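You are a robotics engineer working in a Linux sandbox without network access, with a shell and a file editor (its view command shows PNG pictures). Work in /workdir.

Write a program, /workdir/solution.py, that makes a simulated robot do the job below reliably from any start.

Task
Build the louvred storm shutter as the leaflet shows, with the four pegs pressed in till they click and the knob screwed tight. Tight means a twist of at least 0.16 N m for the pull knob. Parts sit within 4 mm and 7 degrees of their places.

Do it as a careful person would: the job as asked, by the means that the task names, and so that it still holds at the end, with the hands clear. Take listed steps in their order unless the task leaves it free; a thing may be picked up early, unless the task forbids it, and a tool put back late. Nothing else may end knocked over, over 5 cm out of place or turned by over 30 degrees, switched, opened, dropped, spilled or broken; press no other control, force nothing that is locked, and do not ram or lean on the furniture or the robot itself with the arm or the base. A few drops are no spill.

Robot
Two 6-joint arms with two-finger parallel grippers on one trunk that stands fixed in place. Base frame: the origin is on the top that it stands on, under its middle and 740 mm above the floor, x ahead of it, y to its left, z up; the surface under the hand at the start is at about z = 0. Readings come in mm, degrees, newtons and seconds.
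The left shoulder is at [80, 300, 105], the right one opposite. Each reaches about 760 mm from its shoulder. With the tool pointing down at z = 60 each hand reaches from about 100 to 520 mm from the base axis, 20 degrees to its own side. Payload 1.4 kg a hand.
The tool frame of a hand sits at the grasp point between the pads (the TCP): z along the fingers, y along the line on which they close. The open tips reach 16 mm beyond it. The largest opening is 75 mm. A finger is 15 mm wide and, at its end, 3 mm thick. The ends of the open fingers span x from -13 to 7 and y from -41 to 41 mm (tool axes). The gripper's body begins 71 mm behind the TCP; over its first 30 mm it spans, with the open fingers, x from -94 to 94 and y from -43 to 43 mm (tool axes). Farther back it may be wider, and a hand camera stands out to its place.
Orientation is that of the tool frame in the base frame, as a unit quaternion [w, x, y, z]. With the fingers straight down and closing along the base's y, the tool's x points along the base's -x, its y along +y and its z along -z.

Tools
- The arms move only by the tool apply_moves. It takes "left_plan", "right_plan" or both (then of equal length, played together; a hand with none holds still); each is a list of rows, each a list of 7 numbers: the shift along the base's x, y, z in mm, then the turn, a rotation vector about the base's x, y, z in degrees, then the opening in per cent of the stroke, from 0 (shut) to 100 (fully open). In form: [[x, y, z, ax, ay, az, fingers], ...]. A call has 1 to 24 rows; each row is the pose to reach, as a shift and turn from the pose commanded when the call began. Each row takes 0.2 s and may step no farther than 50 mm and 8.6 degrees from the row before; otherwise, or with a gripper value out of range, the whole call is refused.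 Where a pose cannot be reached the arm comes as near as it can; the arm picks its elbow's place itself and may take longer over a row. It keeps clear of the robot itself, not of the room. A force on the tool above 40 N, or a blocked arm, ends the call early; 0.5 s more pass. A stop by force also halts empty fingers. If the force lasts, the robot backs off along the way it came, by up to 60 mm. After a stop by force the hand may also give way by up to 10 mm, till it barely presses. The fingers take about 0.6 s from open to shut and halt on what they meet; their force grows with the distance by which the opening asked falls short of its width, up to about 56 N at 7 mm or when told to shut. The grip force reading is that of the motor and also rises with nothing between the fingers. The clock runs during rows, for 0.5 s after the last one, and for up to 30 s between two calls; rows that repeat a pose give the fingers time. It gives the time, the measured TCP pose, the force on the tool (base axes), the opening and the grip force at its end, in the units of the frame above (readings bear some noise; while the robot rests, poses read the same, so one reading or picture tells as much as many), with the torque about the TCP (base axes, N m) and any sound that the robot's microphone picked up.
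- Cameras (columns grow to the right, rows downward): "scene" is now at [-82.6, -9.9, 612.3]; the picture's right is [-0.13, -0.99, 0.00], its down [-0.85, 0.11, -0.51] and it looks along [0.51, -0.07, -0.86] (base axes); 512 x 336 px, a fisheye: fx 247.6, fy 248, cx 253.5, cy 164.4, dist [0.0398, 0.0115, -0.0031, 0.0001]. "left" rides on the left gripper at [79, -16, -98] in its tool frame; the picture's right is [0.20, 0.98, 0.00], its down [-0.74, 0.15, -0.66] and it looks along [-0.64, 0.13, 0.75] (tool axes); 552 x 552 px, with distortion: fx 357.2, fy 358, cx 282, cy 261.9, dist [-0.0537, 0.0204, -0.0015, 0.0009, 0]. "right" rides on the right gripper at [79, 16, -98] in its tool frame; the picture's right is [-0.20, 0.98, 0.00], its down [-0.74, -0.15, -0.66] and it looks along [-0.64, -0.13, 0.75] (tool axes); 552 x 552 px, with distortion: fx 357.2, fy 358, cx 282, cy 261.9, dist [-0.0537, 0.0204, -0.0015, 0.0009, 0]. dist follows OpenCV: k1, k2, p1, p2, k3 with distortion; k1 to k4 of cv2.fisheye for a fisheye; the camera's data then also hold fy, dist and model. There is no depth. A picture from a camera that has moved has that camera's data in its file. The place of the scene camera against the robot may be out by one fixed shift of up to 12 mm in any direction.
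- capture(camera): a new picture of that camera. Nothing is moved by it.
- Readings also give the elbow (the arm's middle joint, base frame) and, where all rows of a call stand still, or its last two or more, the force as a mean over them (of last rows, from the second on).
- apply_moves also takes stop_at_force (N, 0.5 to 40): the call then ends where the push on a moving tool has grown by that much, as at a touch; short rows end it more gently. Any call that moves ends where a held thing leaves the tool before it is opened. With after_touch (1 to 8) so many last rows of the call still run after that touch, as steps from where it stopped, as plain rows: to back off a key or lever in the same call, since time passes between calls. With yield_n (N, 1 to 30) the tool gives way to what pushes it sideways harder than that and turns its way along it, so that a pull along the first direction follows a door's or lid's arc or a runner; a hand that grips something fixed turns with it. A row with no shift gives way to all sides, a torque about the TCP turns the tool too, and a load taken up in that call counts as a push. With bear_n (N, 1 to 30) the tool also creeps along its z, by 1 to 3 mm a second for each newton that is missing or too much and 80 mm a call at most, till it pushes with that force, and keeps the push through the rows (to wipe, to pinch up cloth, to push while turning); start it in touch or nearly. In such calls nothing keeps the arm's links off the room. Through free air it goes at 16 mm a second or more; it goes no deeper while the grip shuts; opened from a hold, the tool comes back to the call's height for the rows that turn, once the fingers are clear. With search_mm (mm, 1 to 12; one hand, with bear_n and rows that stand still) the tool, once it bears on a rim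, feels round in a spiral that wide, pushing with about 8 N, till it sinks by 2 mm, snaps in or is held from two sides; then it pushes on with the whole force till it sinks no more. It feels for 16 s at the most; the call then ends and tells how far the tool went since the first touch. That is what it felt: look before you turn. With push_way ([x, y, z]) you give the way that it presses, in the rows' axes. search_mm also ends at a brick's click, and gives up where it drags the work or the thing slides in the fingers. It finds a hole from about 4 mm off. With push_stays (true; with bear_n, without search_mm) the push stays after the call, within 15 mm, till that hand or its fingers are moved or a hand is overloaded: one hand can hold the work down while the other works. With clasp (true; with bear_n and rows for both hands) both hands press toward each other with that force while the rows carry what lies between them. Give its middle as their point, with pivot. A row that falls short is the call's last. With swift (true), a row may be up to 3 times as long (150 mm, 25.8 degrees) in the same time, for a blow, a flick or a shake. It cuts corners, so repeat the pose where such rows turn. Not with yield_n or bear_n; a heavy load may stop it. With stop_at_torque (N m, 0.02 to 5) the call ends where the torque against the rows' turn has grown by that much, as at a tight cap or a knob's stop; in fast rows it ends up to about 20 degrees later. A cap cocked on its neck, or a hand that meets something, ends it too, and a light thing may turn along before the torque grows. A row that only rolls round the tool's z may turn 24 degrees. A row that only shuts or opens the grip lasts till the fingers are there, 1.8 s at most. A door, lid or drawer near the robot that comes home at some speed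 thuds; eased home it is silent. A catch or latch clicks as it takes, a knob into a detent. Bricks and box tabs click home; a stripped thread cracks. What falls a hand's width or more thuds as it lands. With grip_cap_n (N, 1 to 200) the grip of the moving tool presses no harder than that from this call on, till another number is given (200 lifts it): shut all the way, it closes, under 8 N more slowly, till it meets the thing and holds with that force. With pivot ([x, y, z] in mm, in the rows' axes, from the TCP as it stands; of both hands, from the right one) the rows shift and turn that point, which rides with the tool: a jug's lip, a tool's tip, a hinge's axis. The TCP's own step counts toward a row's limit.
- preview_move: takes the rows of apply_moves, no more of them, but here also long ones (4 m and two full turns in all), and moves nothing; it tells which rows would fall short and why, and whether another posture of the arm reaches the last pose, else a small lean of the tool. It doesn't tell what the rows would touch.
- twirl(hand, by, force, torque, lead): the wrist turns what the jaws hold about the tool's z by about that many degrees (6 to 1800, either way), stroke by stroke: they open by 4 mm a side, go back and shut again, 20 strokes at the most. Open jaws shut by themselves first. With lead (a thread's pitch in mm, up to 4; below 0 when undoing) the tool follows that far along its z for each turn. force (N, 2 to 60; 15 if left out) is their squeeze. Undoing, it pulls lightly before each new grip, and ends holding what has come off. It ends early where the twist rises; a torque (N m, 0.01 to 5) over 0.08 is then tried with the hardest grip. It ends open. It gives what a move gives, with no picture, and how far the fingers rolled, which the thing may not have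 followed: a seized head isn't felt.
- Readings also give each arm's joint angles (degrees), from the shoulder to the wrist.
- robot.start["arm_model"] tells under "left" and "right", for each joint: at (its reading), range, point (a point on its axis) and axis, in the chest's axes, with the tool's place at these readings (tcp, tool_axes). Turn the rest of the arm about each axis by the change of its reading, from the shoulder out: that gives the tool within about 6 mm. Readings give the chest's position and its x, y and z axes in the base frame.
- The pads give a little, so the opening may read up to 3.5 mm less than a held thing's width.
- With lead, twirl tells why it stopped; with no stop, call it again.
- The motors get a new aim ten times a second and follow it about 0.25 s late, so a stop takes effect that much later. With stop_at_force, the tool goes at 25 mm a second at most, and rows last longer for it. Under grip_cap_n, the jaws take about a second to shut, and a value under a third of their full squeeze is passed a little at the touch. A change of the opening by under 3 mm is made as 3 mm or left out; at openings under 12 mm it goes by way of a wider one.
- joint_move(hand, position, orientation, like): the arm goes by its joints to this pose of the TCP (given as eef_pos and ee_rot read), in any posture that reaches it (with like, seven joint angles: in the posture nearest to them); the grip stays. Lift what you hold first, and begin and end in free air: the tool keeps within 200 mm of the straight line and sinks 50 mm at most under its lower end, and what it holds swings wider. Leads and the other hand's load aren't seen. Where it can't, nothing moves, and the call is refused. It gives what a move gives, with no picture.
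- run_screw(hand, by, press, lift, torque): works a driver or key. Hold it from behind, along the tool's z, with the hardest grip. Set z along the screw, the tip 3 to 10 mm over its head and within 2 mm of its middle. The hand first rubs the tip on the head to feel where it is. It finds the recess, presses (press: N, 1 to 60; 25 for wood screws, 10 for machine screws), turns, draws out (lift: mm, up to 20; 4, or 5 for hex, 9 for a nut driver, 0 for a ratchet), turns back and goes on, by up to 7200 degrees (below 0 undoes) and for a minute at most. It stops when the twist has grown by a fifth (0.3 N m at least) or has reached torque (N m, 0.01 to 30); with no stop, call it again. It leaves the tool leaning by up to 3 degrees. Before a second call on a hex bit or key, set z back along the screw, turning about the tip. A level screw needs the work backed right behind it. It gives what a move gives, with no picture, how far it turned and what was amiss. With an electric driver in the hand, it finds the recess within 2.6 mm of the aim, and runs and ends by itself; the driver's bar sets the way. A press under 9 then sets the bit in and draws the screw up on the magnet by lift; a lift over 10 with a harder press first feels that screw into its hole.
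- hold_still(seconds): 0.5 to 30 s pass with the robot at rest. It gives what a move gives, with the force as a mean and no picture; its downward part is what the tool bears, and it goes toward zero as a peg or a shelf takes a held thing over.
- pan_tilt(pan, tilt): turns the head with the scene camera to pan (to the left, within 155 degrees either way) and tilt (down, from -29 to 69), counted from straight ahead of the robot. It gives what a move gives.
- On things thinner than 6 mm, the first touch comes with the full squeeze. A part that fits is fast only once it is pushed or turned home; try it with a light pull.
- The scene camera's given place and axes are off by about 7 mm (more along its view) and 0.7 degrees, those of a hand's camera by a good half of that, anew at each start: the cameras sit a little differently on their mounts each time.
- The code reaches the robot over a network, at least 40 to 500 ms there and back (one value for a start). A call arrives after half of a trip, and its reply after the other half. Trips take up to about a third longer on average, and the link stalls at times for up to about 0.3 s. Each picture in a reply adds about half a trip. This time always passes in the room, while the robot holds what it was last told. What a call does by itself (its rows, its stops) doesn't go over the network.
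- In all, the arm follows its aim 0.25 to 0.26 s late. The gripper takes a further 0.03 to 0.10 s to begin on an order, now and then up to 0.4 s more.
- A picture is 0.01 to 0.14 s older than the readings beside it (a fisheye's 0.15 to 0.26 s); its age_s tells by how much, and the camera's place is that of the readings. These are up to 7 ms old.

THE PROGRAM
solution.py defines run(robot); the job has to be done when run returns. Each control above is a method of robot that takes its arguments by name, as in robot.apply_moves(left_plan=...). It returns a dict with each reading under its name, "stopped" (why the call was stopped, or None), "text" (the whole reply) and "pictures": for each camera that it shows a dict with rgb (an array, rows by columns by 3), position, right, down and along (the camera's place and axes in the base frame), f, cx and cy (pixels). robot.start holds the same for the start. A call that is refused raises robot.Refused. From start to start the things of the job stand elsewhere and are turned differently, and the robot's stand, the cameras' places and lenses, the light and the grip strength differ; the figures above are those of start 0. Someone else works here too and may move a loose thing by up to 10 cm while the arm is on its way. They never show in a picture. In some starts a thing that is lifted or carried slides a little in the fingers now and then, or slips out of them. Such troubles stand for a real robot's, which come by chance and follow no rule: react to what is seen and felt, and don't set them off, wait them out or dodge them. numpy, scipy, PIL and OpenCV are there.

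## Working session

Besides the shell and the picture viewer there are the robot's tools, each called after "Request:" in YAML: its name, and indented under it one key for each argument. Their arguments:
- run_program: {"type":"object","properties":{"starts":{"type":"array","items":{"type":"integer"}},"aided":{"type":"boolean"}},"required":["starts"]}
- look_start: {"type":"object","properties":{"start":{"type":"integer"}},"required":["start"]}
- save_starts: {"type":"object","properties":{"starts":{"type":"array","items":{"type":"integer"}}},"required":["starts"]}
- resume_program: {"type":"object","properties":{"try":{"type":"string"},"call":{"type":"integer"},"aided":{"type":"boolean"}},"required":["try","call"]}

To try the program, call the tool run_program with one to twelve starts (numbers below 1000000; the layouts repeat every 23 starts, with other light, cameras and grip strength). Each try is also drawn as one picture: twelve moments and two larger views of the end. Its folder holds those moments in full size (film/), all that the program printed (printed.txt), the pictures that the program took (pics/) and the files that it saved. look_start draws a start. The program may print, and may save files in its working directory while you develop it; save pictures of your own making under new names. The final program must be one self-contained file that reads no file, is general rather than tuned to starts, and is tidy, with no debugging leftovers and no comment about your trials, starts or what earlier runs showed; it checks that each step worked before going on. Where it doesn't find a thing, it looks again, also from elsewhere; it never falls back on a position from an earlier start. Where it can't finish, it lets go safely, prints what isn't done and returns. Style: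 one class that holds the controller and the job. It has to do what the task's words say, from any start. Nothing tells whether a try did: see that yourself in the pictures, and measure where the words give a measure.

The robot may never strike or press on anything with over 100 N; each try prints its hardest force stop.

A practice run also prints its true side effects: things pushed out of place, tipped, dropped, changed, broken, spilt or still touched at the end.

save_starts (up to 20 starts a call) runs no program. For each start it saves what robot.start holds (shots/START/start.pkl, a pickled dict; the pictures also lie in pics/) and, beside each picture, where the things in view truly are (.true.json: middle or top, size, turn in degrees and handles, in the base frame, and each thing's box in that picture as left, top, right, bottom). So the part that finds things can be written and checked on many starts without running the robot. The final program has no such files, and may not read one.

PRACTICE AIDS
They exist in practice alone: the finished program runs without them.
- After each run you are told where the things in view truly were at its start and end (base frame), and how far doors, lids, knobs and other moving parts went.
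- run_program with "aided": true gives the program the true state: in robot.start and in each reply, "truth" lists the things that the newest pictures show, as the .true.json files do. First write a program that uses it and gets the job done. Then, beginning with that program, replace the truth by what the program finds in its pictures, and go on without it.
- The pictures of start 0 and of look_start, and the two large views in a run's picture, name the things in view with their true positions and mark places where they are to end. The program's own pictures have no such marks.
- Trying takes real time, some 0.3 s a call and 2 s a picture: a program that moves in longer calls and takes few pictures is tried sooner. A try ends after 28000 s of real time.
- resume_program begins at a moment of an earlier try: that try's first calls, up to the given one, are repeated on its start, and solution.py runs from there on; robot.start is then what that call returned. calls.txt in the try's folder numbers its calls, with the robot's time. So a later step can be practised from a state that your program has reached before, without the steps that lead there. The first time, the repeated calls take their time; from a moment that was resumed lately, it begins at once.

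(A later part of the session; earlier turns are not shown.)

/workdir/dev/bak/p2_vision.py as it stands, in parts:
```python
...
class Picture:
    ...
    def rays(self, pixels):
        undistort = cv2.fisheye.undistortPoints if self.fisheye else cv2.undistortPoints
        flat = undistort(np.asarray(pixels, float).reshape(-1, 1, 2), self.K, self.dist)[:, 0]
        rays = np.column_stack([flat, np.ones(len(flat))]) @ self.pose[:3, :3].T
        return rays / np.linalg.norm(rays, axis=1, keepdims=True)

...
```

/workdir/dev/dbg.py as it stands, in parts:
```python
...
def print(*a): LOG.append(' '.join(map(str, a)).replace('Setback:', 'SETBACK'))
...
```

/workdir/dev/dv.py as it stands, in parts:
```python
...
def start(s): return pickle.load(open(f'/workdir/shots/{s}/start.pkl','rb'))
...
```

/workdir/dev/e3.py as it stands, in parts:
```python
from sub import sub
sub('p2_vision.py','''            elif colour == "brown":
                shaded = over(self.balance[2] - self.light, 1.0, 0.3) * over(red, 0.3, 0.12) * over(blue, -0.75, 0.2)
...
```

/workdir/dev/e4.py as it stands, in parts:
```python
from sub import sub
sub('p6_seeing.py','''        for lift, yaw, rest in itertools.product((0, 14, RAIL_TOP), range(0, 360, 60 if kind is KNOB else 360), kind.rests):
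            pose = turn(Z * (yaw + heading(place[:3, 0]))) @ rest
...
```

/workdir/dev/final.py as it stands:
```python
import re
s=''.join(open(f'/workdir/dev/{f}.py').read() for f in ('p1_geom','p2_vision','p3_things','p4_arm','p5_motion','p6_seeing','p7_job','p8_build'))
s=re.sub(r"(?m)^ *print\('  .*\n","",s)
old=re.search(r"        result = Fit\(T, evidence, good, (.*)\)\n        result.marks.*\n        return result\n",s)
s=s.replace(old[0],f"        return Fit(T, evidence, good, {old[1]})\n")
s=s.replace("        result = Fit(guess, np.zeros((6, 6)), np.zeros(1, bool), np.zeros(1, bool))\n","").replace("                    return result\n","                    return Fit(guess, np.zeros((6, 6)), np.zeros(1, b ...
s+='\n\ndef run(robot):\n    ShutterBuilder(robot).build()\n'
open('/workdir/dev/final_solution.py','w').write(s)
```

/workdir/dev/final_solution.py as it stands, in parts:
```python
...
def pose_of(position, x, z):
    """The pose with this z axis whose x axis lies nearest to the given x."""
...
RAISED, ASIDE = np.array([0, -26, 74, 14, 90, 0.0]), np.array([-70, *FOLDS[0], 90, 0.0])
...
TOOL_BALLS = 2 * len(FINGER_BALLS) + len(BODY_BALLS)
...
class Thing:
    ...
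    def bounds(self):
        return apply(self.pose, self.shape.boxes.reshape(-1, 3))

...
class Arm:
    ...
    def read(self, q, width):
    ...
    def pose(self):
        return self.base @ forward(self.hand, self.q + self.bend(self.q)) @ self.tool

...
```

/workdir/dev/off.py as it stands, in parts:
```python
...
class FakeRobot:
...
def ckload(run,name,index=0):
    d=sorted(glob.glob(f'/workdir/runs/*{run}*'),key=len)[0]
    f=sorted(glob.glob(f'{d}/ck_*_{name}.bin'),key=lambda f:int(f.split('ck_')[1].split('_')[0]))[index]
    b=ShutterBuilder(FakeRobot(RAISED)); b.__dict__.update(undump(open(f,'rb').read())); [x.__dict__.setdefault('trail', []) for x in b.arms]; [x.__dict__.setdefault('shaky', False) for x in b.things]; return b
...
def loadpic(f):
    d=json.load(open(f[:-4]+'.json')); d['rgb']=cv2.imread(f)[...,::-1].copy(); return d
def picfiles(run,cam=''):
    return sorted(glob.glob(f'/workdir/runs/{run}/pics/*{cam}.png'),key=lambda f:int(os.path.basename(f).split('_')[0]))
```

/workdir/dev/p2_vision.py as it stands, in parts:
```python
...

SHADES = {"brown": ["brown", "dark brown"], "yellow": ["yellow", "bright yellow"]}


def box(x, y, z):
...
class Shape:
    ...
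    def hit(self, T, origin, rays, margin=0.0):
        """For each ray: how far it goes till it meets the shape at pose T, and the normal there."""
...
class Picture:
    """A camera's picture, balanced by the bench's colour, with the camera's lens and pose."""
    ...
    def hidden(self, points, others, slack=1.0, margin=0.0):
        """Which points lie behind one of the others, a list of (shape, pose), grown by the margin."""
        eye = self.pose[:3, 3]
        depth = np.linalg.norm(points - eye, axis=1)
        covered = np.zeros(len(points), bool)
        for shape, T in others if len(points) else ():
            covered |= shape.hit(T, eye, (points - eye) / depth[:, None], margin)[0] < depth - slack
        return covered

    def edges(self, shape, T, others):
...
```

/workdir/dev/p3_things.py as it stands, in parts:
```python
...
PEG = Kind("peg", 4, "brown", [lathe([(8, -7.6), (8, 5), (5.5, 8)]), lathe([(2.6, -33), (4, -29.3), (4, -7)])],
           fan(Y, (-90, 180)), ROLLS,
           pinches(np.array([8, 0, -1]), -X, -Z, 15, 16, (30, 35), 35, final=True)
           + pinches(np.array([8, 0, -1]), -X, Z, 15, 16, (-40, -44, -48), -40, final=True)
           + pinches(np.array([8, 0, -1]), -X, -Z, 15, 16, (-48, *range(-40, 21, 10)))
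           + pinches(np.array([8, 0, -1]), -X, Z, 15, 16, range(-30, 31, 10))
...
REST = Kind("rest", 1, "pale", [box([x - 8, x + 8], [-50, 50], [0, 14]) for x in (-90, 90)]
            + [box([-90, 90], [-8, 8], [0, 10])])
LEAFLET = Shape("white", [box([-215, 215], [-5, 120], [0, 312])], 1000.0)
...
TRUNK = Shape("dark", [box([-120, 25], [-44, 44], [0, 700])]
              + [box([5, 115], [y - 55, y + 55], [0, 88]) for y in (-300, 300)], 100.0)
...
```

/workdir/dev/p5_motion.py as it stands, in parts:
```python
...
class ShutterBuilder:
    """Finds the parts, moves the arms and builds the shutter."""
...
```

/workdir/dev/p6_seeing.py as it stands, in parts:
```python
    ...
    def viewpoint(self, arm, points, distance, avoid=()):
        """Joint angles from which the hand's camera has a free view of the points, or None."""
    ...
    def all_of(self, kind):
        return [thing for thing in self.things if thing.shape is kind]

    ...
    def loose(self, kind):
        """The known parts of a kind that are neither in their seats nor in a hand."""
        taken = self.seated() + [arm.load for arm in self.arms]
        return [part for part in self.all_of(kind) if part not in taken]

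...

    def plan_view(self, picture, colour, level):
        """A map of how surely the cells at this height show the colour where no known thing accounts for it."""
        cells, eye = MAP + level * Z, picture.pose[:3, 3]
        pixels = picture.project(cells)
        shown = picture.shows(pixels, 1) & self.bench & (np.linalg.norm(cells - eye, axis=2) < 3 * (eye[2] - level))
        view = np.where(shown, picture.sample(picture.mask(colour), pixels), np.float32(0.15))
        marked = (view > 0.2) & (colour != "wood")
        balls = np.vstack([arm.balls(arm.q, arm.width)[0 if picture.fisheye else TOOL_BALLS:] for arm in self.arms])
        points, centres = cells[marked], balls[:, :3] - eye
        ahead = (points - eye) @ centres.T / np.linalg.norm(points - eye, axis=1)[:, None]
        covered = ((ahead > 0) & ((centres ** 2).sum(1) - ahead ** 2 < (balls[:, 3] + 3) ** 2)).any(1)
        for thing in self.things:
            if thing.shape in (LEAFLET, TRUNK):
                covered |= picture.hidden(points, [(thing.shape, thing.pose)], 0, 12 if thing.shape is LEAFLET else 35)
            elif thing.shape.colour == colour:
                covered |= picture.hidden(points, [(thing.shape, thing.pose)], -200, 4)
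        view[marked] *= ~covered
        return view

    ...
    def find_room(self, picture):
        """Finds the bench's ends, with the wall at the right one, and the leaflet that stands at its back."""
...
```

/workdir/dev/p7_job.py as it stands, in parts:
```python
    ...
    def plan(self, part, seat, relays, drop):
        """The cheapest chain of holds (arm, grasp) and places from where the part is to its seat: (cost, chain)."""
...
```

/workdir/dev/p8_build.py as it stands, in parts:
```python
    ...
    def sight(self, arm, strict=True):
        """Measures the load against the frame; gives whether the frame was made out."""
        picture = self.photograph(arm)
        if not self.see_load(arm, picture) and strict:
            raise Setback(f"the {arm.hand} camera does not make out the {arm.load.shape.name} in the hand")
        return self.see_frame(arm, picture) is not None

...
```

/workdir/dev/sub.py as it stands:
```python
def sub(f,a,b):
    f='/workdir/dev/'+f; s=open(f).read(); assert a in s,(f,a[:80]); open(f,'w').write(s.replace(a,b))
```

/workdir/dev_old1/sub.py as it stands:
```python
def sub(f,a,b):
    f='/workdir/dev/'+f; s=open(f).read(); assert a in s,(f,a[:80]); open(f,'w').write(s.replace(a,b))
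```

```bash
cd /workdir/dev; cat p4_arm.py | sed -n 1,200p; cat p3_things.py
```

```text
# ---------------------------------------------------------------- what is known of an arm and of the room

FINGER_BALLS = np.array(
    [[x, r, z, r] for x, z, r in (
        (5.3, 13.6, 1.4), (1.2, 13.6, 1.4), (-3.4, 13.6, 1.4), (4.6, 7, 2.1), (-2, 7, 2.1), (-9, 7, 1.8), (4, 0, 2.7),
        (-6, 0, 2.5), (-15, 0, 2), (3.3, -9, 3.5), (-10, -9, 3.1), (-22.5, -9, 2.8), (1.2, -20, 5.5), (-14, -20, 4.5),
        (-31, -21, 4), (-1.5, -32, 8), (-22, -32, 6), (-44, -35, 5.5), (-4.5, -46, 11), (-28, -46, 9), (-57, -45, 7),
        (-6, -58, 13), (-35, -58, 11), (-71, -54, 9))] + [[-89, y, -57, 5] for y in (7, 18)])
BODY_BALLS = np.array([[x, y, -87, 17] for x in (-16, -47, -78) for y in (-28, 0, 28)]
                      + [[-44, 0, z, 38] for z in (-118, -145, -172)]
                      + [[15, 4, -117, 11], [48, 10, -112, 11], [86, 17, -107, 19]], float)
TOOL_BALLS = 2 * len(FINGER_BALLS) + len(BODY_BALLS)
LINK_BALLS = [(4, 3, 0.5, 36), (4, 3, 1, 38), (3, 2, 0.2, 34), (3, 2, 0.4, 34), (3, 2, 0.6, 36), (3, 2, 0.8, 42),
              (3, 2, 1, 50), (2, 1, 0.25, 42), (2, 1, 0.5, 40), (2, 1, 0.75, 40), (2, 1, 1, 48)]


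def gravity_torques(hand, q):
    """The torque (N m) that the arm's weight puts on each joint."""
    T, points, axes = arm_chain(hand, q)
    centres = np.vstack([(points[1:4] + points[2:5]) / 2, points[4], apply(T, [0, 0, -110])])
    weights = np.triu(np.ones((6, 5)), -1) * [1.2, 1.0, 0.45, 0.4, 0.9] * -9.81e-3
    moments = weights @ centres - weights.sum(1)[:, None] * points
    return (cross(moments, Z) * axes).sum(1)


def tool_balls(hand, width, T):
    """Balls (x, y, z, radius) that fill the gripper at the pose T."""
    finger = FINGER_BALLS + [0, width / 2, 0, 0]
    balls = np.vstack([finger, finger * [1, -1, 1, 1], BODY_BALLS * [1, -SIDE[hand], 1, 1]])
    balls[:, :3] = apply(T, balls[:, :3])
    return balls


def steepest(T):
    """The steepest way up for a tool at T in the plane of its pads."""
    return unit(Z - T[:3, 1] * T[2, 1])


def between(balls, others):
    """The least gap between two sets of balls."""
    return float((cdist(balls[:, :3], others[:, :3]) - balls[:, 3:] - others[:, 3]).min())


class Thing:
    """Something on the bench: its shape and where it is taken to be.

    It is real once a hand's camera has seen it, sure while it should still be there, shaky if that view was poor.
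    """

    def __init__(self, shape, pose):
        self.shape, self.pose, self.score = shape, pose, 0.0
        self.real = self.sure = self.shaky = False

    def lowest(self):
        return apply(self.pose, self.shape.corners)[:, 2].min()

    def bounds(self):
        return apply(self.pose, self.shape.boxes.reshape(-1, 3))

    def doubt(self, mm):
        """The covariance of its pose if its points may be off by about so much, but not off the bench."""
        squares = self.shape.corners ** 2
        levers = np.sqrt((squares.sum(1)[:, None] - squares).max(0))
        degrees = np.minimum(np.degrees(0.6 * mm / levers), 12 if self.shape.round else 3)
        if self.shape not in PARTS:
            return spread(self.pose, [mm, mm, 0.4], degrees * [0.05, 0.05, 1])
        doubt = spread(self.pose, mm, degrees)
        if self.lowest() < 1.5 and self.shape.round:
            doubt[2, 2] = 0.1
        return doubt

    def ground(self):
        """Lifts each end that seems sunk into the bench."""
        heights = apply(self.pose, self.shape.corners)[:, 2]
        ahead, behind = (min(heights[self.shape.corners[:, 0] * s > 0].min(), 0) for s in (1, -1))
        tilt = cross(self.pose[:3, 0], Z) * math.degrees((behind - ahead) / (2 * self.shape.radius))
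        self.pose = nudged(self.pose, np.append(np.zeros(3), tilt))
        self.pose[2, 3] -= min(self.lowest(), 0)


class Arm:
    """An arm's readings, command and load, with running estimates of its friction and of its errors.

    The errors are the state of a Kalman filter, six numbers each: joint offsets, a share of them that
    changes with posture, the joints' give under gravity, the step of the base and the step of the tool.
    """
    SPREADS = np.array([[1.5] * 6, [0.12] * 6, [0.01, 0.08, 0.08, 0.25, 0.3, 0.1], [10, 10, 5, 1, 1, 1],
                        [1, 1, 1, 0.3, 0.3, 0.3]])
    FRICTION = np.array([0.46, 0.45, 1.0, 1.45, 1.25, 1.0])
    SAG = np.array([0, -0.17, -0.17, 0, 0, 0])
    STIFFNESS = np.array([80.0, 80.0, 80.0, 10.0, 10.0, 10.0])
    BACKLASH = np.array([0.18, 0.06, 0.04, 0.06, 0.08, 0.06])

    def __init__(self, hand):
        self.hand, self.mount = hand, nominal_mount(hand)
        self.errors, self.doubt = np.zeros((5, 6)), np.diag(self.SPREADS.ravel() ** 2)
        self.errors[2, 3:5] = 0.55
        self.base = self.tool = np.eye(4)
        self.q = self.aim = self.load = self.hold = self.grasp = None
        self.way, self.extra_lag = np.zeros(6), np.zeros((2, 6))
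        self.width = self.opening = 75.0
        self.aim_known, self.barred, self.views, self.trail = False, [], [], []

    def read(self, q, width):
        moved = np.abs(q - (q if self.q is None else self.q)).sum()
        if moved > 0.3:
            keep = np.ones((5, 6))
            keep[1] = 0.8 * math.exp(-moved / 60)
            self.errors *= keep
            self.doubt *= np.outer(keep, keep)
            self.doubt += np.diag(((1 - keep ** 2) * self.SPREADS ** 2).ravel())
        self.q, self.width = q, width
        self.carry()

    def carry(self):
        if self.load:
            self.load.pose = self.pose() @ self.hold

    def bend(self, q):
        offset, drift, give = self.errors[:3]
        return offset + drift + give * gravity_torques(self.hand, q + offset) - self.BACKLASH * self.way

    def pose(self):
        return self.base @ forward(self.hand, self.q + self.bend(self.q)) @ self.tool

    def joints(self, T, rough=False):
        """The readings at which the tool truly has this pose; rough ones can be had for an array of poses."""
        q = joints_for(self.hand, inverse(self.base) @ T @ inverse(self.tool))
        return q - (self.errors[0] if rough or np.isnan(q).any() else self.bend(q - self.errors[0]))

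    def slopes(self, point):
        """The step, about this point, that the tool makes for one unit of each error."""
        T = self.pose()
        J = jacobian(self.hand, self.q + self.errors[0])
        return carried(point - T[:3, 3]) @ np.hstack([
            J, J, J * gravity_torques(self.hand, self.q), carried(T[:3, 3] - arm_base(self.hand)),
            np.kron(np.eye(2), T[:3, :3])])

    def correct(self, change):
        self.errors += change.reshape(5, 6)
        self.base = nudged(shift(arm_base(self.hand)), self.errors[3]) @ shift(-arm_base(self.hand))
        self.tool = nudged(np.eye(4), self.errors[4])
        self.carry()

    def lag(self, q, way):
        """By how much each joint's command has to lead it when it turns that way."""
        friction = self.FRICTION + [0, 0.115 * abs(gravity_torques(self.hand, q)[1]), 0, 0, 0, 0]
        return self.SAG + way * (friction + np.where(way > 0, *self.extra_lag))

    def learn_lag(self, goal, moving):
        short = np.clip((goal - self.q) * self.way, -0.4, 0.4) * moving
        self.extra_lag += 0.55 * short * np.array([self.way > 0, self.way < 0])
        self.extra_lag = np.clip(self.extra_lag, -0.6 * self.FRICTION, 0.9 * self.FRICTION)

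    def balls(self, q, width, load=None):
        """Balls (x, y, z, radius) that fill the gripper, the arm and, last, the load (shape, pose in hand)."""
        T, points, _ = arm_chain(self.hand, q + self.errors[0] + self.errors[1])
        balls = [tool_balls(self.hand, width, T @ self.tool),
                 [[*(points[a] + (points[b] - points[a]) * f), r] for a, b, f, r in LINK_BALLS]]
        if load:
            outline = apply(T @ self.tool @ load[1], load[0].points[::1 + len(load[0].points) // 30])
            balls.append(np.column_stack([outline, np.zeros(len(outline))]))
        balls = np.vstack(balls)
        balls[:, :3] = apply(self.base, balls[:, :3])
        return balls

    def play_in_grip(self, pose, mm, degrees):
        """The covariance of a load's pose if it may slide along the pads, and tilt and swivel between them."""
        T = self.pose()
        lever = carried(pose[:3, 3] - apply(T, PAD))
        return lever @ spread(T, [mm, 0.3, mm], [*degrees, 0.4]) @ lever.T

    def cargo(self):
        return self.load and (self.load.shape, self.hold)


class Room:
    """The obstacles that one arm has to mind: boxes round things, the bench, and balls of the other arm."""

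    def __init__(self, arm, things, balls=None, margin=0.0):
        boxes = [(inverse(thing.pose), low, high) for thing in things for low, high in thing.shape.boxes]
        self.axes = np.vstack([T[:3, :3] for T, _, _ in boxes]).T
        self.middles = np.concatenate([(low + high) / 2 - T[:3, 3] for T, low, high in boxes])
        self.halves = np.concatenate([(high - low) / 2 for _, low, high in boxes])
        self.arm, self.other, self.margin = arm, balls, margin

    def distances(self, points):
        """From each point to the nearest box; below zero within one."""
        beyond = (np.abs(points @ self.axes - self.middles) - self.halves).reshape(len(points), -1, 3)
        return (np.sqrt((np.maximum(beyond, 0) ** 2).sum(2)) + np.minimum(beyond.max(2), 0)).min(1)

    def clearance(self, q, width, load=None):
        """The least gap round the arm at these joint angles; the fingertips may brush the bench."""
        balls = self.arm.balls(q, width, load)
        arm_end = TOOL_BALLS + len(LINK_BALLS)
        own, moving = balls[arm_end - 3:arm_end], np.delete(balls, range(TOOL_BALLS, arm_end), 0)
        free = np.delete(balls, [arm_end - 2, arm_end - 1], 0)
        heights, fingers = free[:, 2] - free[:, 3], 2 * len(FINGER_BALLS)


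# ---------------------------------------------------------------- the parts and the gripper

RAIL_TOP, COMB_TOP, COMB_FLOOR, STUD_TOP = 49.4, 41.6, 6.3, 59.0
SLOT_PITCH, SLOT_LEAN = 34.0, 40.0
PEG_STARTED, KNOB_GRIP, TIGHT = 11.8, 12.0, 0.28
PEG_HOLES = [np.array([89.25 * a, 136.2 * b, COMB_TOP]) for a in (1, -1) for b in (1, -1)]
PECKS = np.array([[0, 0], [2.3, 0], [-2.3, 0], [0, 2], [0, -2], [4.6, 0], [-4.6, 0],
                  [2.7, 2.7], [-2.7, 2.7], [-2.7, -2.7], [2.7, -2.7]])
CAMERA_MOUNT = pose_of([78.6, 16.3, -97.9], [-0.203, 0.9792, 0], [-0.6432, -0.1333, 0.754])


def frame_solids():
    """The frame, its origin on the bench under its middle, its left end towards y."""
    def wall(slot, outline):
        return [(y - SLOT_PITCH * slot, z) for y, z in outline]

    upper = [(121.3, COMB_FLOOR - 0.01), (95.8, 36.7), (94.1, COMB_TOP)]
    lower = [(111.9, COMB_FLOOR - 0.01), (84.3, 39.2), (78.6, COMB_TOP)]
    teeth = [upper + [(149, 6), (149, COMB_TOP)], wall(6, lower) + [(-149, 6), (-149, COMB_TOP)]]
    teeth += [wall(slot, lower) + wall(slot + 1, upper) for slot in range(6)]
    solids = []
    for s in (1, -1):
        comb = [s * 78.3, s * 101]
        solids += [box([s * 100.4, s * 115], [-170, 170], [0, RAIL_TOP]),
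                   box([-115, 115], [s * 148.5, s * 170], [0, RAIL_TOP]), box(comb, [-149, 149], [0, COMB_FLOOR])]
        solids += [prism(tooth, comb) for tooth in teeth]
    return solids


def gripper_solids(hand, width):
    """Fingers, carriage and body in the tool's frame; the left gripper mirrors the right one."""
    waist = [[-28.4, 0.8, -11.8], [6.7, 0.75, -11.8], [6.7, 7.5, -11.8], [-22.4, 4.8, -11.8]]
    tip = waist + [[6.7, 0, 15], [-4.2, 0, 15], [6.7, 2.8, 15], [-4.2, 2.8, 15], [-17, 0.05, 1]]
    solids = [box([-20, 6.7], np.array([-23.1, 35.4]) - width / 2, [-64, -70]), box([-94, 0], [-44, 37], [-70.8, -100])]
    for s, thick, top in ((1, 26.1, -62.2), (-1, 23.1, -65)):
        root = waist + [[6.7, 22.9, -48.6], [6.7, thick, -56.6], [6.7, thick, top], [6.7, 4.1, top],
                        [-62.3, 3.15, -48.8], [-72.3, 4.65, top], [-30, thick - 2, top]]
        solids += [(np.array(piece) + Y * width / 2) * [1, s, 1] for piece in (tip, root)]
    return [solid * [1, -SIDE[hand], 1] for solid in solids]


def nominal_mount(hand):
    return CAMERA_MOUNT if hand == "right" else np.diag([1, -1, 1, 1.0]) @ CAMERA_MOUNT @ np.diag([-1, 1, 1, 1.0])


TIP_CORNERS = np.array([[6.7, 0, 15], [-4.2, 0, 15], [-17, 0, 1]])
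PAD = np.array([0, 0, 9.0])


class Grasp:
    """A way to hold a part: the tool's pose in the part's frame, the width held, and what speaks against it."""

    def __init__(self, pose, width, cost=0.0, final=True):
        self.pose, self.width, self.cost, self.final = pose, width, cost, final
        self.opening = width + 18


def pinches(spot, down, along, depth, width, pitches, best=0, cost=0.0, final=False):
    """Grasps that reach depth beyond spot, the camera towards along and raised by each pitch.

    Only a final grasp serves to put the part in its seat; the others serve to turn it or pass it on.
    """
    grasps = []
    for pitch in pitches:
        c, s = math.cos(math.radians(pitch)), math.sin(math.radians(pitch))
        T = pose_of(spot, along * c - down * s, down * c + along * s) @ shift(-PAD)
        T = shift(down * (depth - ((apply(T, TIP_CORNERS) - spot) @ down).max())) @ T
        grasps.append(Grasp(T, width, cost + (pitch - best) ** 2 / 500, final))
    return grasps


class Kind(Shape):
    """A kind of thing to be found: how many there are, and the poses in which one can lie on the bench.

    A part also has the turns that leave it looking the same, and its grasps.
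    """

    def __init__(self, name, count, colour, solids, rests=(np.eye(4),), turns=(np.eye(4),), grasps=(), **options):
        super().__init__(colour, solids, **options)
        self.name, self.count, self.turns, self.grasps = name, count, np.array(turns), grasps
        self.rests = [shift(-Z * apply(T, self.corners)[:, 2].min()) @ T for T in rests]
        self.round = len(turns) > 4


FLIPS, ROLLS = [np.eye(4), turn(X * 180), turn(Y * 180), turn(Z * 180)], fan(Z, range(0, 360, 15))
FRAME = Kind("frame", 1, "teal", frame_solids(), step=4.0, holes=[(hole, 4.4, 1) for hole in PEG_HOLES])
SLAT = Kind("slat", 7, "white", [box([-98.5, 98.5], [-2.8, 2.8], [-20.6, 20.6])], fan(X, (90, 0)), FLIPS,
            pinches(np.array([43.5, 0, 20.5]), -Z, X, 16, 6, range(-50, 31, 10), -5, final=True)
            + pinches(np.array([18, 0, 20.5]), -Z, X, 16, 6, range(-20, 21, 10), cost=2.5, final=True)
            + pinches(np.array([-20, 0, 20.5]), -Z, X, 16, 6, range(-20, 21, 20), cost=2.5)
            + pinches(np.array([43.5, 3, 0]), -Y, X, 5, 41, range(-45, 31, 15)), enough=15)
STRIP = Kind("cover strip", 2, "yellow", [box([-147, 147], [-10, 10], [-6.1, 6.1])], fan(X, (0, 90)), FLIPS,
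             pinches(np.array([85, 0, 6]), -Z, X, 5.5, 20, range(-30, 31, 10), final=True)
             + pinches(np.array([45, 0, 6]), -Z, X, 10, 20, range(-45, 31, 15))
             + pinches(np.array([45, 10, 0]), -Y, X, 14, 12, range(-45, 31, 15))
             + pinches(np.array([132, 0, 6]), -Z, X, 10, 20, (-48, -35, -20, 0, 20), -20, cost=2)
             + pinches(np.array([132, 10, 0]), -Y, X, 14, 12, (-48, -35, -20, 0, 20), -20, cost=2)
             + [Grasp(turn(X * slant) @ grasp.pose, 21, 4, False) for slant in (-16, 16) for x in (45, 132)
                for grasp in pinches(np.array([x, 0, 6]), -Z, X, 7.5, 20, (-35, -15))],
             holes=[(np.array([x, 0, 6.1 * up]), 4.5, up) for x in (-136.2, 136.2) for up in (1, -1)])
PEG = Kind("peg", 4, "brown", [lathe([(8, -7.6), (8, 5), (5.5, 8)]), lathe([(2.6, -33), (4, -29.3), (4, -7)])],
           fan(Y, (-90, 180)), ROLLS,
           pinches(np.array([8, 0, -1]), -X, -Z, 15, 16, (30, 35), 35, final=True)
           + pinches(np.array([8, 0, -1]), -X, Z, 15, 16, (-40, -44, -48), -40, final=True)
           + pinches(np.array([8, 0, -1]), -X, -Z, 15, 16, (-48, *range(-40, 21, 10)))
           + pinches(np.array([8, 0, -1]), -X, Z, 15, 16, range(-30, 31, 10))
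           + pinches(np.array([8, 0, -12.5]), -X, Y, 15, 41, (-48, *range(-40, 31, 10)), cost=1.5)
           + pinches(np.array([8, 0, -12.5]), -X, -Y, 15, 41, (-48, *range(-40, 31, 10)), cost=1.5)
           + pinches(np.array([8, 0, -27]), -X, -Z, 15, 8, (-49,), cost=3)
           + pinches(np.array([8, 5, -12.5]), -X, Y, 12, 41, (-50.5,), cost=5)
           + pinches(np.array([8, -5, -12.5]), -X, -Y, 12, 41, (-50.5,), cost=5)
           + [Grasp(turn(X * slew) @ grasp.pose, 18, grasp.cost + 2.5, False) for slew in (-25, 25) for s in (1, -1)
              for grasp in pinches(np.array([8, 0, -1]), -X, s * Z, 15, 16, range(-30, 31, 10))],
           step=1.5, enough=12)
PEG_PRESSES = pinches(np.array([0, 0, 8]), -Z, X, 11, 16, range(-40, 11, 10))
KNOB = Kind("knob", 1, "yellow", [lathe([(14, -0.2), (14, 10), (8.6, 14)]), lathe([(9, -14), (9, 0.5)])],
            fan(Y, (0, -90, -70, 180)), ROLLS,
            pinches(np.array([0, 0, 5]), -Z, X, 7, 28, (0,), final=True)
            + pinches(np.array([0, 0, 5]), -Z, X, 10, 28, (-51, -48, *range(-45, 46, 10)), cost=0.3)
            + pinches(np.array([0, 0, 5]), Z, X, 7.5, 28, (-48, *range(-45, 41, 15)), cost=0.3),
            step=1.5, enough=15)
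PARTS = SLAT, STRIP, PEG, KNOB
# For a part let go in its seat, in its own axes: how well its place is known, and how far off it may be (mm, degrees).
SEATED = {SLAT: (([0.7, 0.7, 2], [1, 1.5, 0.5]), [25, 4, 3.5, 12, 2.5, 3]),
          STRIP: (([2, 2, 0.5], [0.5, 0.2, 0.5]), [3, 4, 2.5, 4, 4, 4]),
          PEG: (([2, 2, 3], 3), [6, 6, 16, 10, 10, 10]),
          KNOB: (([1, 1, 2], 2), [3, 3, 9, 8, 8, 8])}
RACK_SLOTS = [shift([0, 31 * n, 28.5]) for n in range(-3, 4)]
RACK = Kind("rack of slats", 1, "white", [apply(slot, SLAT.corners) for slot in RACK_SLOTS], step=4.0)
RACK.rests = [np.eye(4)]
BLOCK = Kind("peg block", 1, "pale", [box([-95, 95], [-25, 25], [0, 22])])
REST = Kind("rest", 1, "pale", [box([x - 8, x + 8], [-50, 50], [0, 14]) for x in (-90, 90)]
            + [box([-90, 90], [-8, 8], [0, 10])])
LEAFLET = Shape("white", [box([-215, 215], [-5, 120], [0, 312])], 1000.0)
HOLDER = Shape("pale", [box([-70, 70], [-111, 111], [0, 22])])
BATTENS = Shape("pale", [box([s * 115, s * 131], [-95, 95], [0, 20]) for s in (1, -1)]
                + [box([-65, 65], [s * 170, s * 186], [0, 20]) for s in (1, -1)], 100.0)
STUD = Shape("dark", [box([-4, 4], [155, 163], [RAIL_TOP, STUD_TOP])])
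WALL = Shape("wood", [box([-900, 900], [-100, 0], [0, 900])], 1000.0)
TRUNK = Shape("dark", [box([-120, 25], [-44, 44], [0, 700])]
              + [box([5, 115], [y - 55, y + 55], [0, 88]) for y in (-300, 300)], 100.0)
GUARDED = Shape("dark", [box([-135, 55], [-73, 73], [0, 700])]
                + [box([60 - x, 60 + x], [side - y, side + y], [-60, z]) for side in (-300, 300)
                   for x, y, z in ((80, 129, 60), (57, 57, 117))], 1000.0)

CELL = 2.0
MAP = np.stack(np.meshgrid(np.arange(-80, 780, CELL), np.arange(-1100, 1100, CELL), 0, indexing="ij"), -1)[:, :, 0]
```

```bash
cd /workdir/dev; cat > e.py <<'E'
from sub import sub
sub('p2_vision.py','''        covered = np.zeros(len(points), bool)
        for shape, T in others if len(points) else ():
            covered |= shape.hit(T, eye, (points - eye) / depth[:, None], margin)[0] < depth - slack
        return covered
''','''        rays, covered = (points - eye) / depth[:, None], np.zeros(len(points), bool)
        for (shape, T), first in itertools.product(others, range(0, len(points), BATCH)):
            some = slice(first, first + BATCH)
            covered[some] |= shape.hit(T, eye, rays[some], margin)[0] < depth[some] - slack
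        return covered
''')
sub('p2_vision.py','''SHADES = {"brown": ["brown", "dark brown"], "yellow": ["yellow", "bright yellow"]}
''','''SHADES = {"brown": ["brown", "dark brown"], "yellow": ["yellow", "bright yellow"]}
BATCH = 4000  # points that are worked on at once, which bounds the memory needed
''')
E
python e.py; cat > t151.py <<'E'
exec(open('off.py').read())
import resource, tracemalloc
def prof(name,f):
    tracemalloc.start(); t=time.process_time()
    try: r=f()
    except Setback as e: r=e
    print(name, f'{time.process_time()-t:.1f}s peak {tracemalloc.get_traced_memory()[1]/1e6:.0f} MB', 'rss',resource.getrusage(0).ru_maxrss//1024); tracemalloc.stop(); return r
b=ckload('058_start150','peg4',0)
for f in picfiles('058_start150','scene')[-3:]:
    d=loadpic(f); p=Picture(d,pose_of(d['position'],d['right'],d['along']))
    for a in b.arms: a.q=np.append(-55,RAISED[1:])
    for c in ('wood','white','brown','yellow','pale','teal','bright'):
        prof('plan_view '+c, lambda: b.plan_view(p,c,0))
prof('find_room',lambda: ShutterBuilder(FakeRobot(RAISED)).find_room(p))
b.overview=lambda: p
b.face=lambda *a: None
prof('survey',b.survey)
pg=b.loose(PEG)[0]
prof('plan',lambda: b.plan(pg,b.seats[12],400,8))
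prof('viewpoint',lambda: b.viewpoint(b.arms[0],b.all_of(REST)[0].bounds(),290))
E
python t151.py
```

```text
plan_view wood 0.1s peak 61 MB rss 171
plan_view white 1.1s peak 437 MB rss 553
plan_view brown 0.1s peak 61 MB rss 553
plan_view yellow 0.1s peak 61 MB rss 553
plan_view pale 1.3s peak 659 MB rss 757
plan_view teal 0.3s peak 90 MB rss 757
plan_view bright 0.3s peak 148 MB rss 757
plan_view wood 0.1s peak 61 MB rss 757
plan_view white 0.6s peak 371 MB rss 757
plan_view brown 0.1s peak 61 MB rss 757
plan_view yellow 0.1s peak 61 MB rss 757
plan_view pale 1.4s peak 744 MB rss 838
plan_view teal 0.2s peak 71 MB rss 838
plan_view bright 0.3s peak 138 MB rss 838
plan_view wood 0.1s peak 61 MB rss 838
plan_view white 1.0s peak 664 MB rss 838
plan_view brown 0.1s peak 61 MB rss 838
plan_view yellow 0.1s peak 61 MB rss 838
plan_view pale 1.1s peak 635 MB rss 838
plan_view teal 0.2s peak 70 MB rss 838
plan_view bright 0.4s peak 168 MB rss 838
find_room 1.1s peak 659 MB rss 838
survey 3.7s peak 633 MB rss 838
plan 2.7s peak 6 MB rss 838
viewpoint 0.0s peak 4 MB rss 838
```

```bash
cd /workdir/dev; cat > e.py <<'E'
from sub import sub
sub('p2_vision.py','''        rays, covered = (points - eye) / depth[:, None], np.zeros(len(points), bool)
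        for (shape, T), first in itertools.product(others, range(0, len(points), BATCH)):
            some = slice(first, first + BATCH)
            covered[some] |= shape.hit(T, eye, rays[some], margin)[0] < depth[some] - slack
        return covered
''','''        covered = np.zeros(len(points), bool)
        for shape, T in others if len(points) else ():
            covered |= shape.hit(T, eye, (points - eye) / depth[:, None], margin)[0] < depth - slack
        return covered
''')
sub('p2_vision.py','''BATCH = 4000  # points that are worked on at once, which bounds the memory needed
''','')
sub('p6_seeing.py','''    def plan_view(self, picture, colour, level):
''','''    def accounted_for(self, picture, colour, points):
        """Which of the points show the colour only because an arm or a known thing is in the line of sight."""
        eye = picture.pose[:3, 3]
        balls = np.vstack([arm.balls(arm.q, arm.width)[0 if picture.fisheye else TOOL_BALLS:] for arm in self.arms])
        centres = balls[:, :3] - eye
        ahead = (points - eye) @ centres.T / np.linalg.norm(points - eye, axis=1)[:, None]
        covered = ((ahead > 0) & ((centres ** 2).sum(1) - ahead ** 2 < (balls[:, 3] + 3) ** 2)).any(1)
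        for thing in self.things:
            if thing.shape in (LEAFLET, TRUNK):
                covered |= picture.hidden(points, [(thing.shape, thing.pose)], 0, 12 if thing.shape is LEAFLET else 35)
            elif thing.shape.colour == colour:
                covered |= picture.hidden(points, [(thing.shape, thing.pose)], -200, 4)
        return covered

    def plan_view(self, picture, colour, level):
''')
sub('p6_seeing.py','''        balls = np.vstack([arm.balls(arm.q, arm.width)[0 if picture.fisheye else TOOL_BALLS:] for arm in self.arms])
        points, centres = cells[marked], balls[:, :3] - eye
        ahead = (points - eye) @ centres.T / np.linalg.norm(points - eye, axis=1)[:, None]
        covered = ((ahead > 0) & ((centres ** 2).sum(1) - ahead ** 2 < (balls[:, 3] + 3) ** 2)).any(1)
        for thing in self.things:
            if thing.shape in (LEAFLET, TRUNK):
                covered |= picture.hidden(points, [(thing.shape, thing.pose)], 0, 12 if thing.shape is LEAFLET else 35)
            elif thing.shape.colour == colour:
                covered |= picture.hidden(points, [(thing.shape, thing.pose)], -200, 4)
        view[marked] *= ~covered
''','''        batches = np.array_split(cells[marked], 1 + marked.sum() // 5000)  # to bound the memory needed
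        view[marked] *= ~np.concatenate([self.accounted_for(picture, colour, points) for points in batches])
''')
E
python e.py; python t151.py; python - <<'E'
import re
s=open('/workdir/dev/sm.py').read(); print(s)
E
```

```text
plan_view wood 0.1s peak 61 MB rss 171
plan_view white 1.0s peak 61 MB rss 175
plan_view brown 0.2s peak 61 MB rss 175
plan_view yellow 0.1s peak 61 MB rss 177
plan_view pale 1.5s peak 61 MB rss 178
plan_view teal 0.4s peak 61 MB rss 179
plan_view bright 0.3s peak 61 MB rss 180
plan_view wood 0.2s peak 61 MB rss 180
plan_view white 0.9s peak 61 MB rss 180
plan_view brown 0.1s peak 61 MB rss 180
plan_view yellow 0.1s peak 61 MB rss 182
plan_view pale 1.7s peak 61 MB rss 182
plan_view teal 0.3s peak 61 MB rss 182
plan_view bright 0.3s peak 61 MB rss 182
plan_view wood 0.1s peak 61 MB rss 186
plan_view white 1.6s peak 61 MB rss 186
plan_view brown 0.1s peak 61 MB rss 186
plan_view yellow 0.1s peak 61 MB rss 186
plan_view pale 1.5s peak 61 MB rss 186
plan_view teal 0.3s peak 61 MB rss 186
plan_view bright 0.3s peak 61 MB rss 186
find_room 1.1s peak 80 MB rss 205
survey 4.6s peak 61 MB rss 205
plan 2.8s peak 6 MB rss 205
viewpoint 0.0s peak 4 MB rss 205
# sm.py RUN : one line per try with seats and setbacks
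import sys,glob,re
for d in sorted(glob.glob(f'/workdir/runs/*{sys.argv[1]}*')):
    o=[]; last=None
    for i,l in enumerate(open(d+'/log.txt'),1):
        m=re.match(r'(slat|cover strip|peg|knob) ?(\d?) t(\d+)',l)
        if m: cur=m[1].split()[-1][:3]+m[2]; t=m[3]
        elif l.startswith('SETBACK'):
            txt=l[8:].strip().replace('the ','').replace('camera does not make out','cam no').replace('cover ',''); tag=cur if 'cur' in dir() else 'prep'
            o.append(f'{tag if tag!=last else ""}[{i}] {txt}'); last=tag
        elif l.startswith(('END','Not done','The shutter','Traceback','Error')): o.append(l.strip())
    if 'cur' in dir(): del cur
    print(d.split('/')[-1],'; '.join(o))
```

```bash
cd /workdir/dev; sed -i "s#    o=\[\]; last=None#    o=[]; last=None\n    import os\n    if not os.path.exists(d+'/log.txt'): continue#" sm.py; python sm.py 058; python final.py; python unused.py; awk 'length>120' final_solution.py; wc final_solution.py; cp final_solution.py ../solution.py; cd ..; python -c "import solution; print('ok')"; grep -n "print(" solution.py
```

```text
058_start142 peg2[434] peg has not clicked.; [458] peg has not clicked.; The shutter is built.; END t 2089.3
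058_start143 sla3[74] right arm cannot reach.; peg2[380] peg is not where it was.; The shutter is built.; END t 2018.0
058_start144 The shutter is built.; END t 2453.9
058_start145 The shutter is built.; END t 1726.3
058_start146 peg4[586] right hand missed peg.; [601] right hand missed peg.; The shutter is built.; END t 2753.8
058_start148 str1[201] left arm was stopped: stopped in row 8 (left hand): held thing left tool; commanded pose is now measured one.; peg1[295] peg is not where it was.; peg3[451] peg is not where it was.; peg4[650] right arm finds no free way.; kno[673] left arm was stopped: stopped in row 8 (left hand): held thing left tool; commanded pose is now measured one.; The shutter is built.; END t 2039.8
058_start151 peg4[520] no hand can bring a peg to its seat.; The shutter is built.; END t 2569.0
058_start152 peg4[444] peg is not where it was.; The shutter is built.; END t 2172.2
058_start153 sla2[43] right arm was stopped: stopped in row 8 (right hand): held thing left tool; commanded pose is now measured one.; [51] no hand can bring a slat to its seat.; [60] left arm was stopped: stopped in row 7 (left hand): held thing left tool; commanded pose is now measured one.; peg3[457] peg is not where it was.; The shutter is built.; END t 2137.4
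058_start154 The shutter is built.; END t 1652.8
058_start155 str1[225] right arm was stopped: stopped in row 8 (right hand): held thing left tool; commanded pose is now measured one.; peg4[499] peg is not where it was.; [571] a peg is nowhere to be seen.; The shutter is built.; END t 2715.7
attrs never read []
away {'T'}
  2259  15169 120792 final_solution.py
ok
273:    def footprint(self, T, cell):
1352:            score = cv2.filter2D(view[window], -1, kind.footprint(turn(Z * yaw) @ rest, CELL))
2226:                print(f"Setback: {setback}.")
2249:            print("The shutter is built.")
2252:            print(f"Not done, as {setback}: {undone or 'all steps'}.")
```

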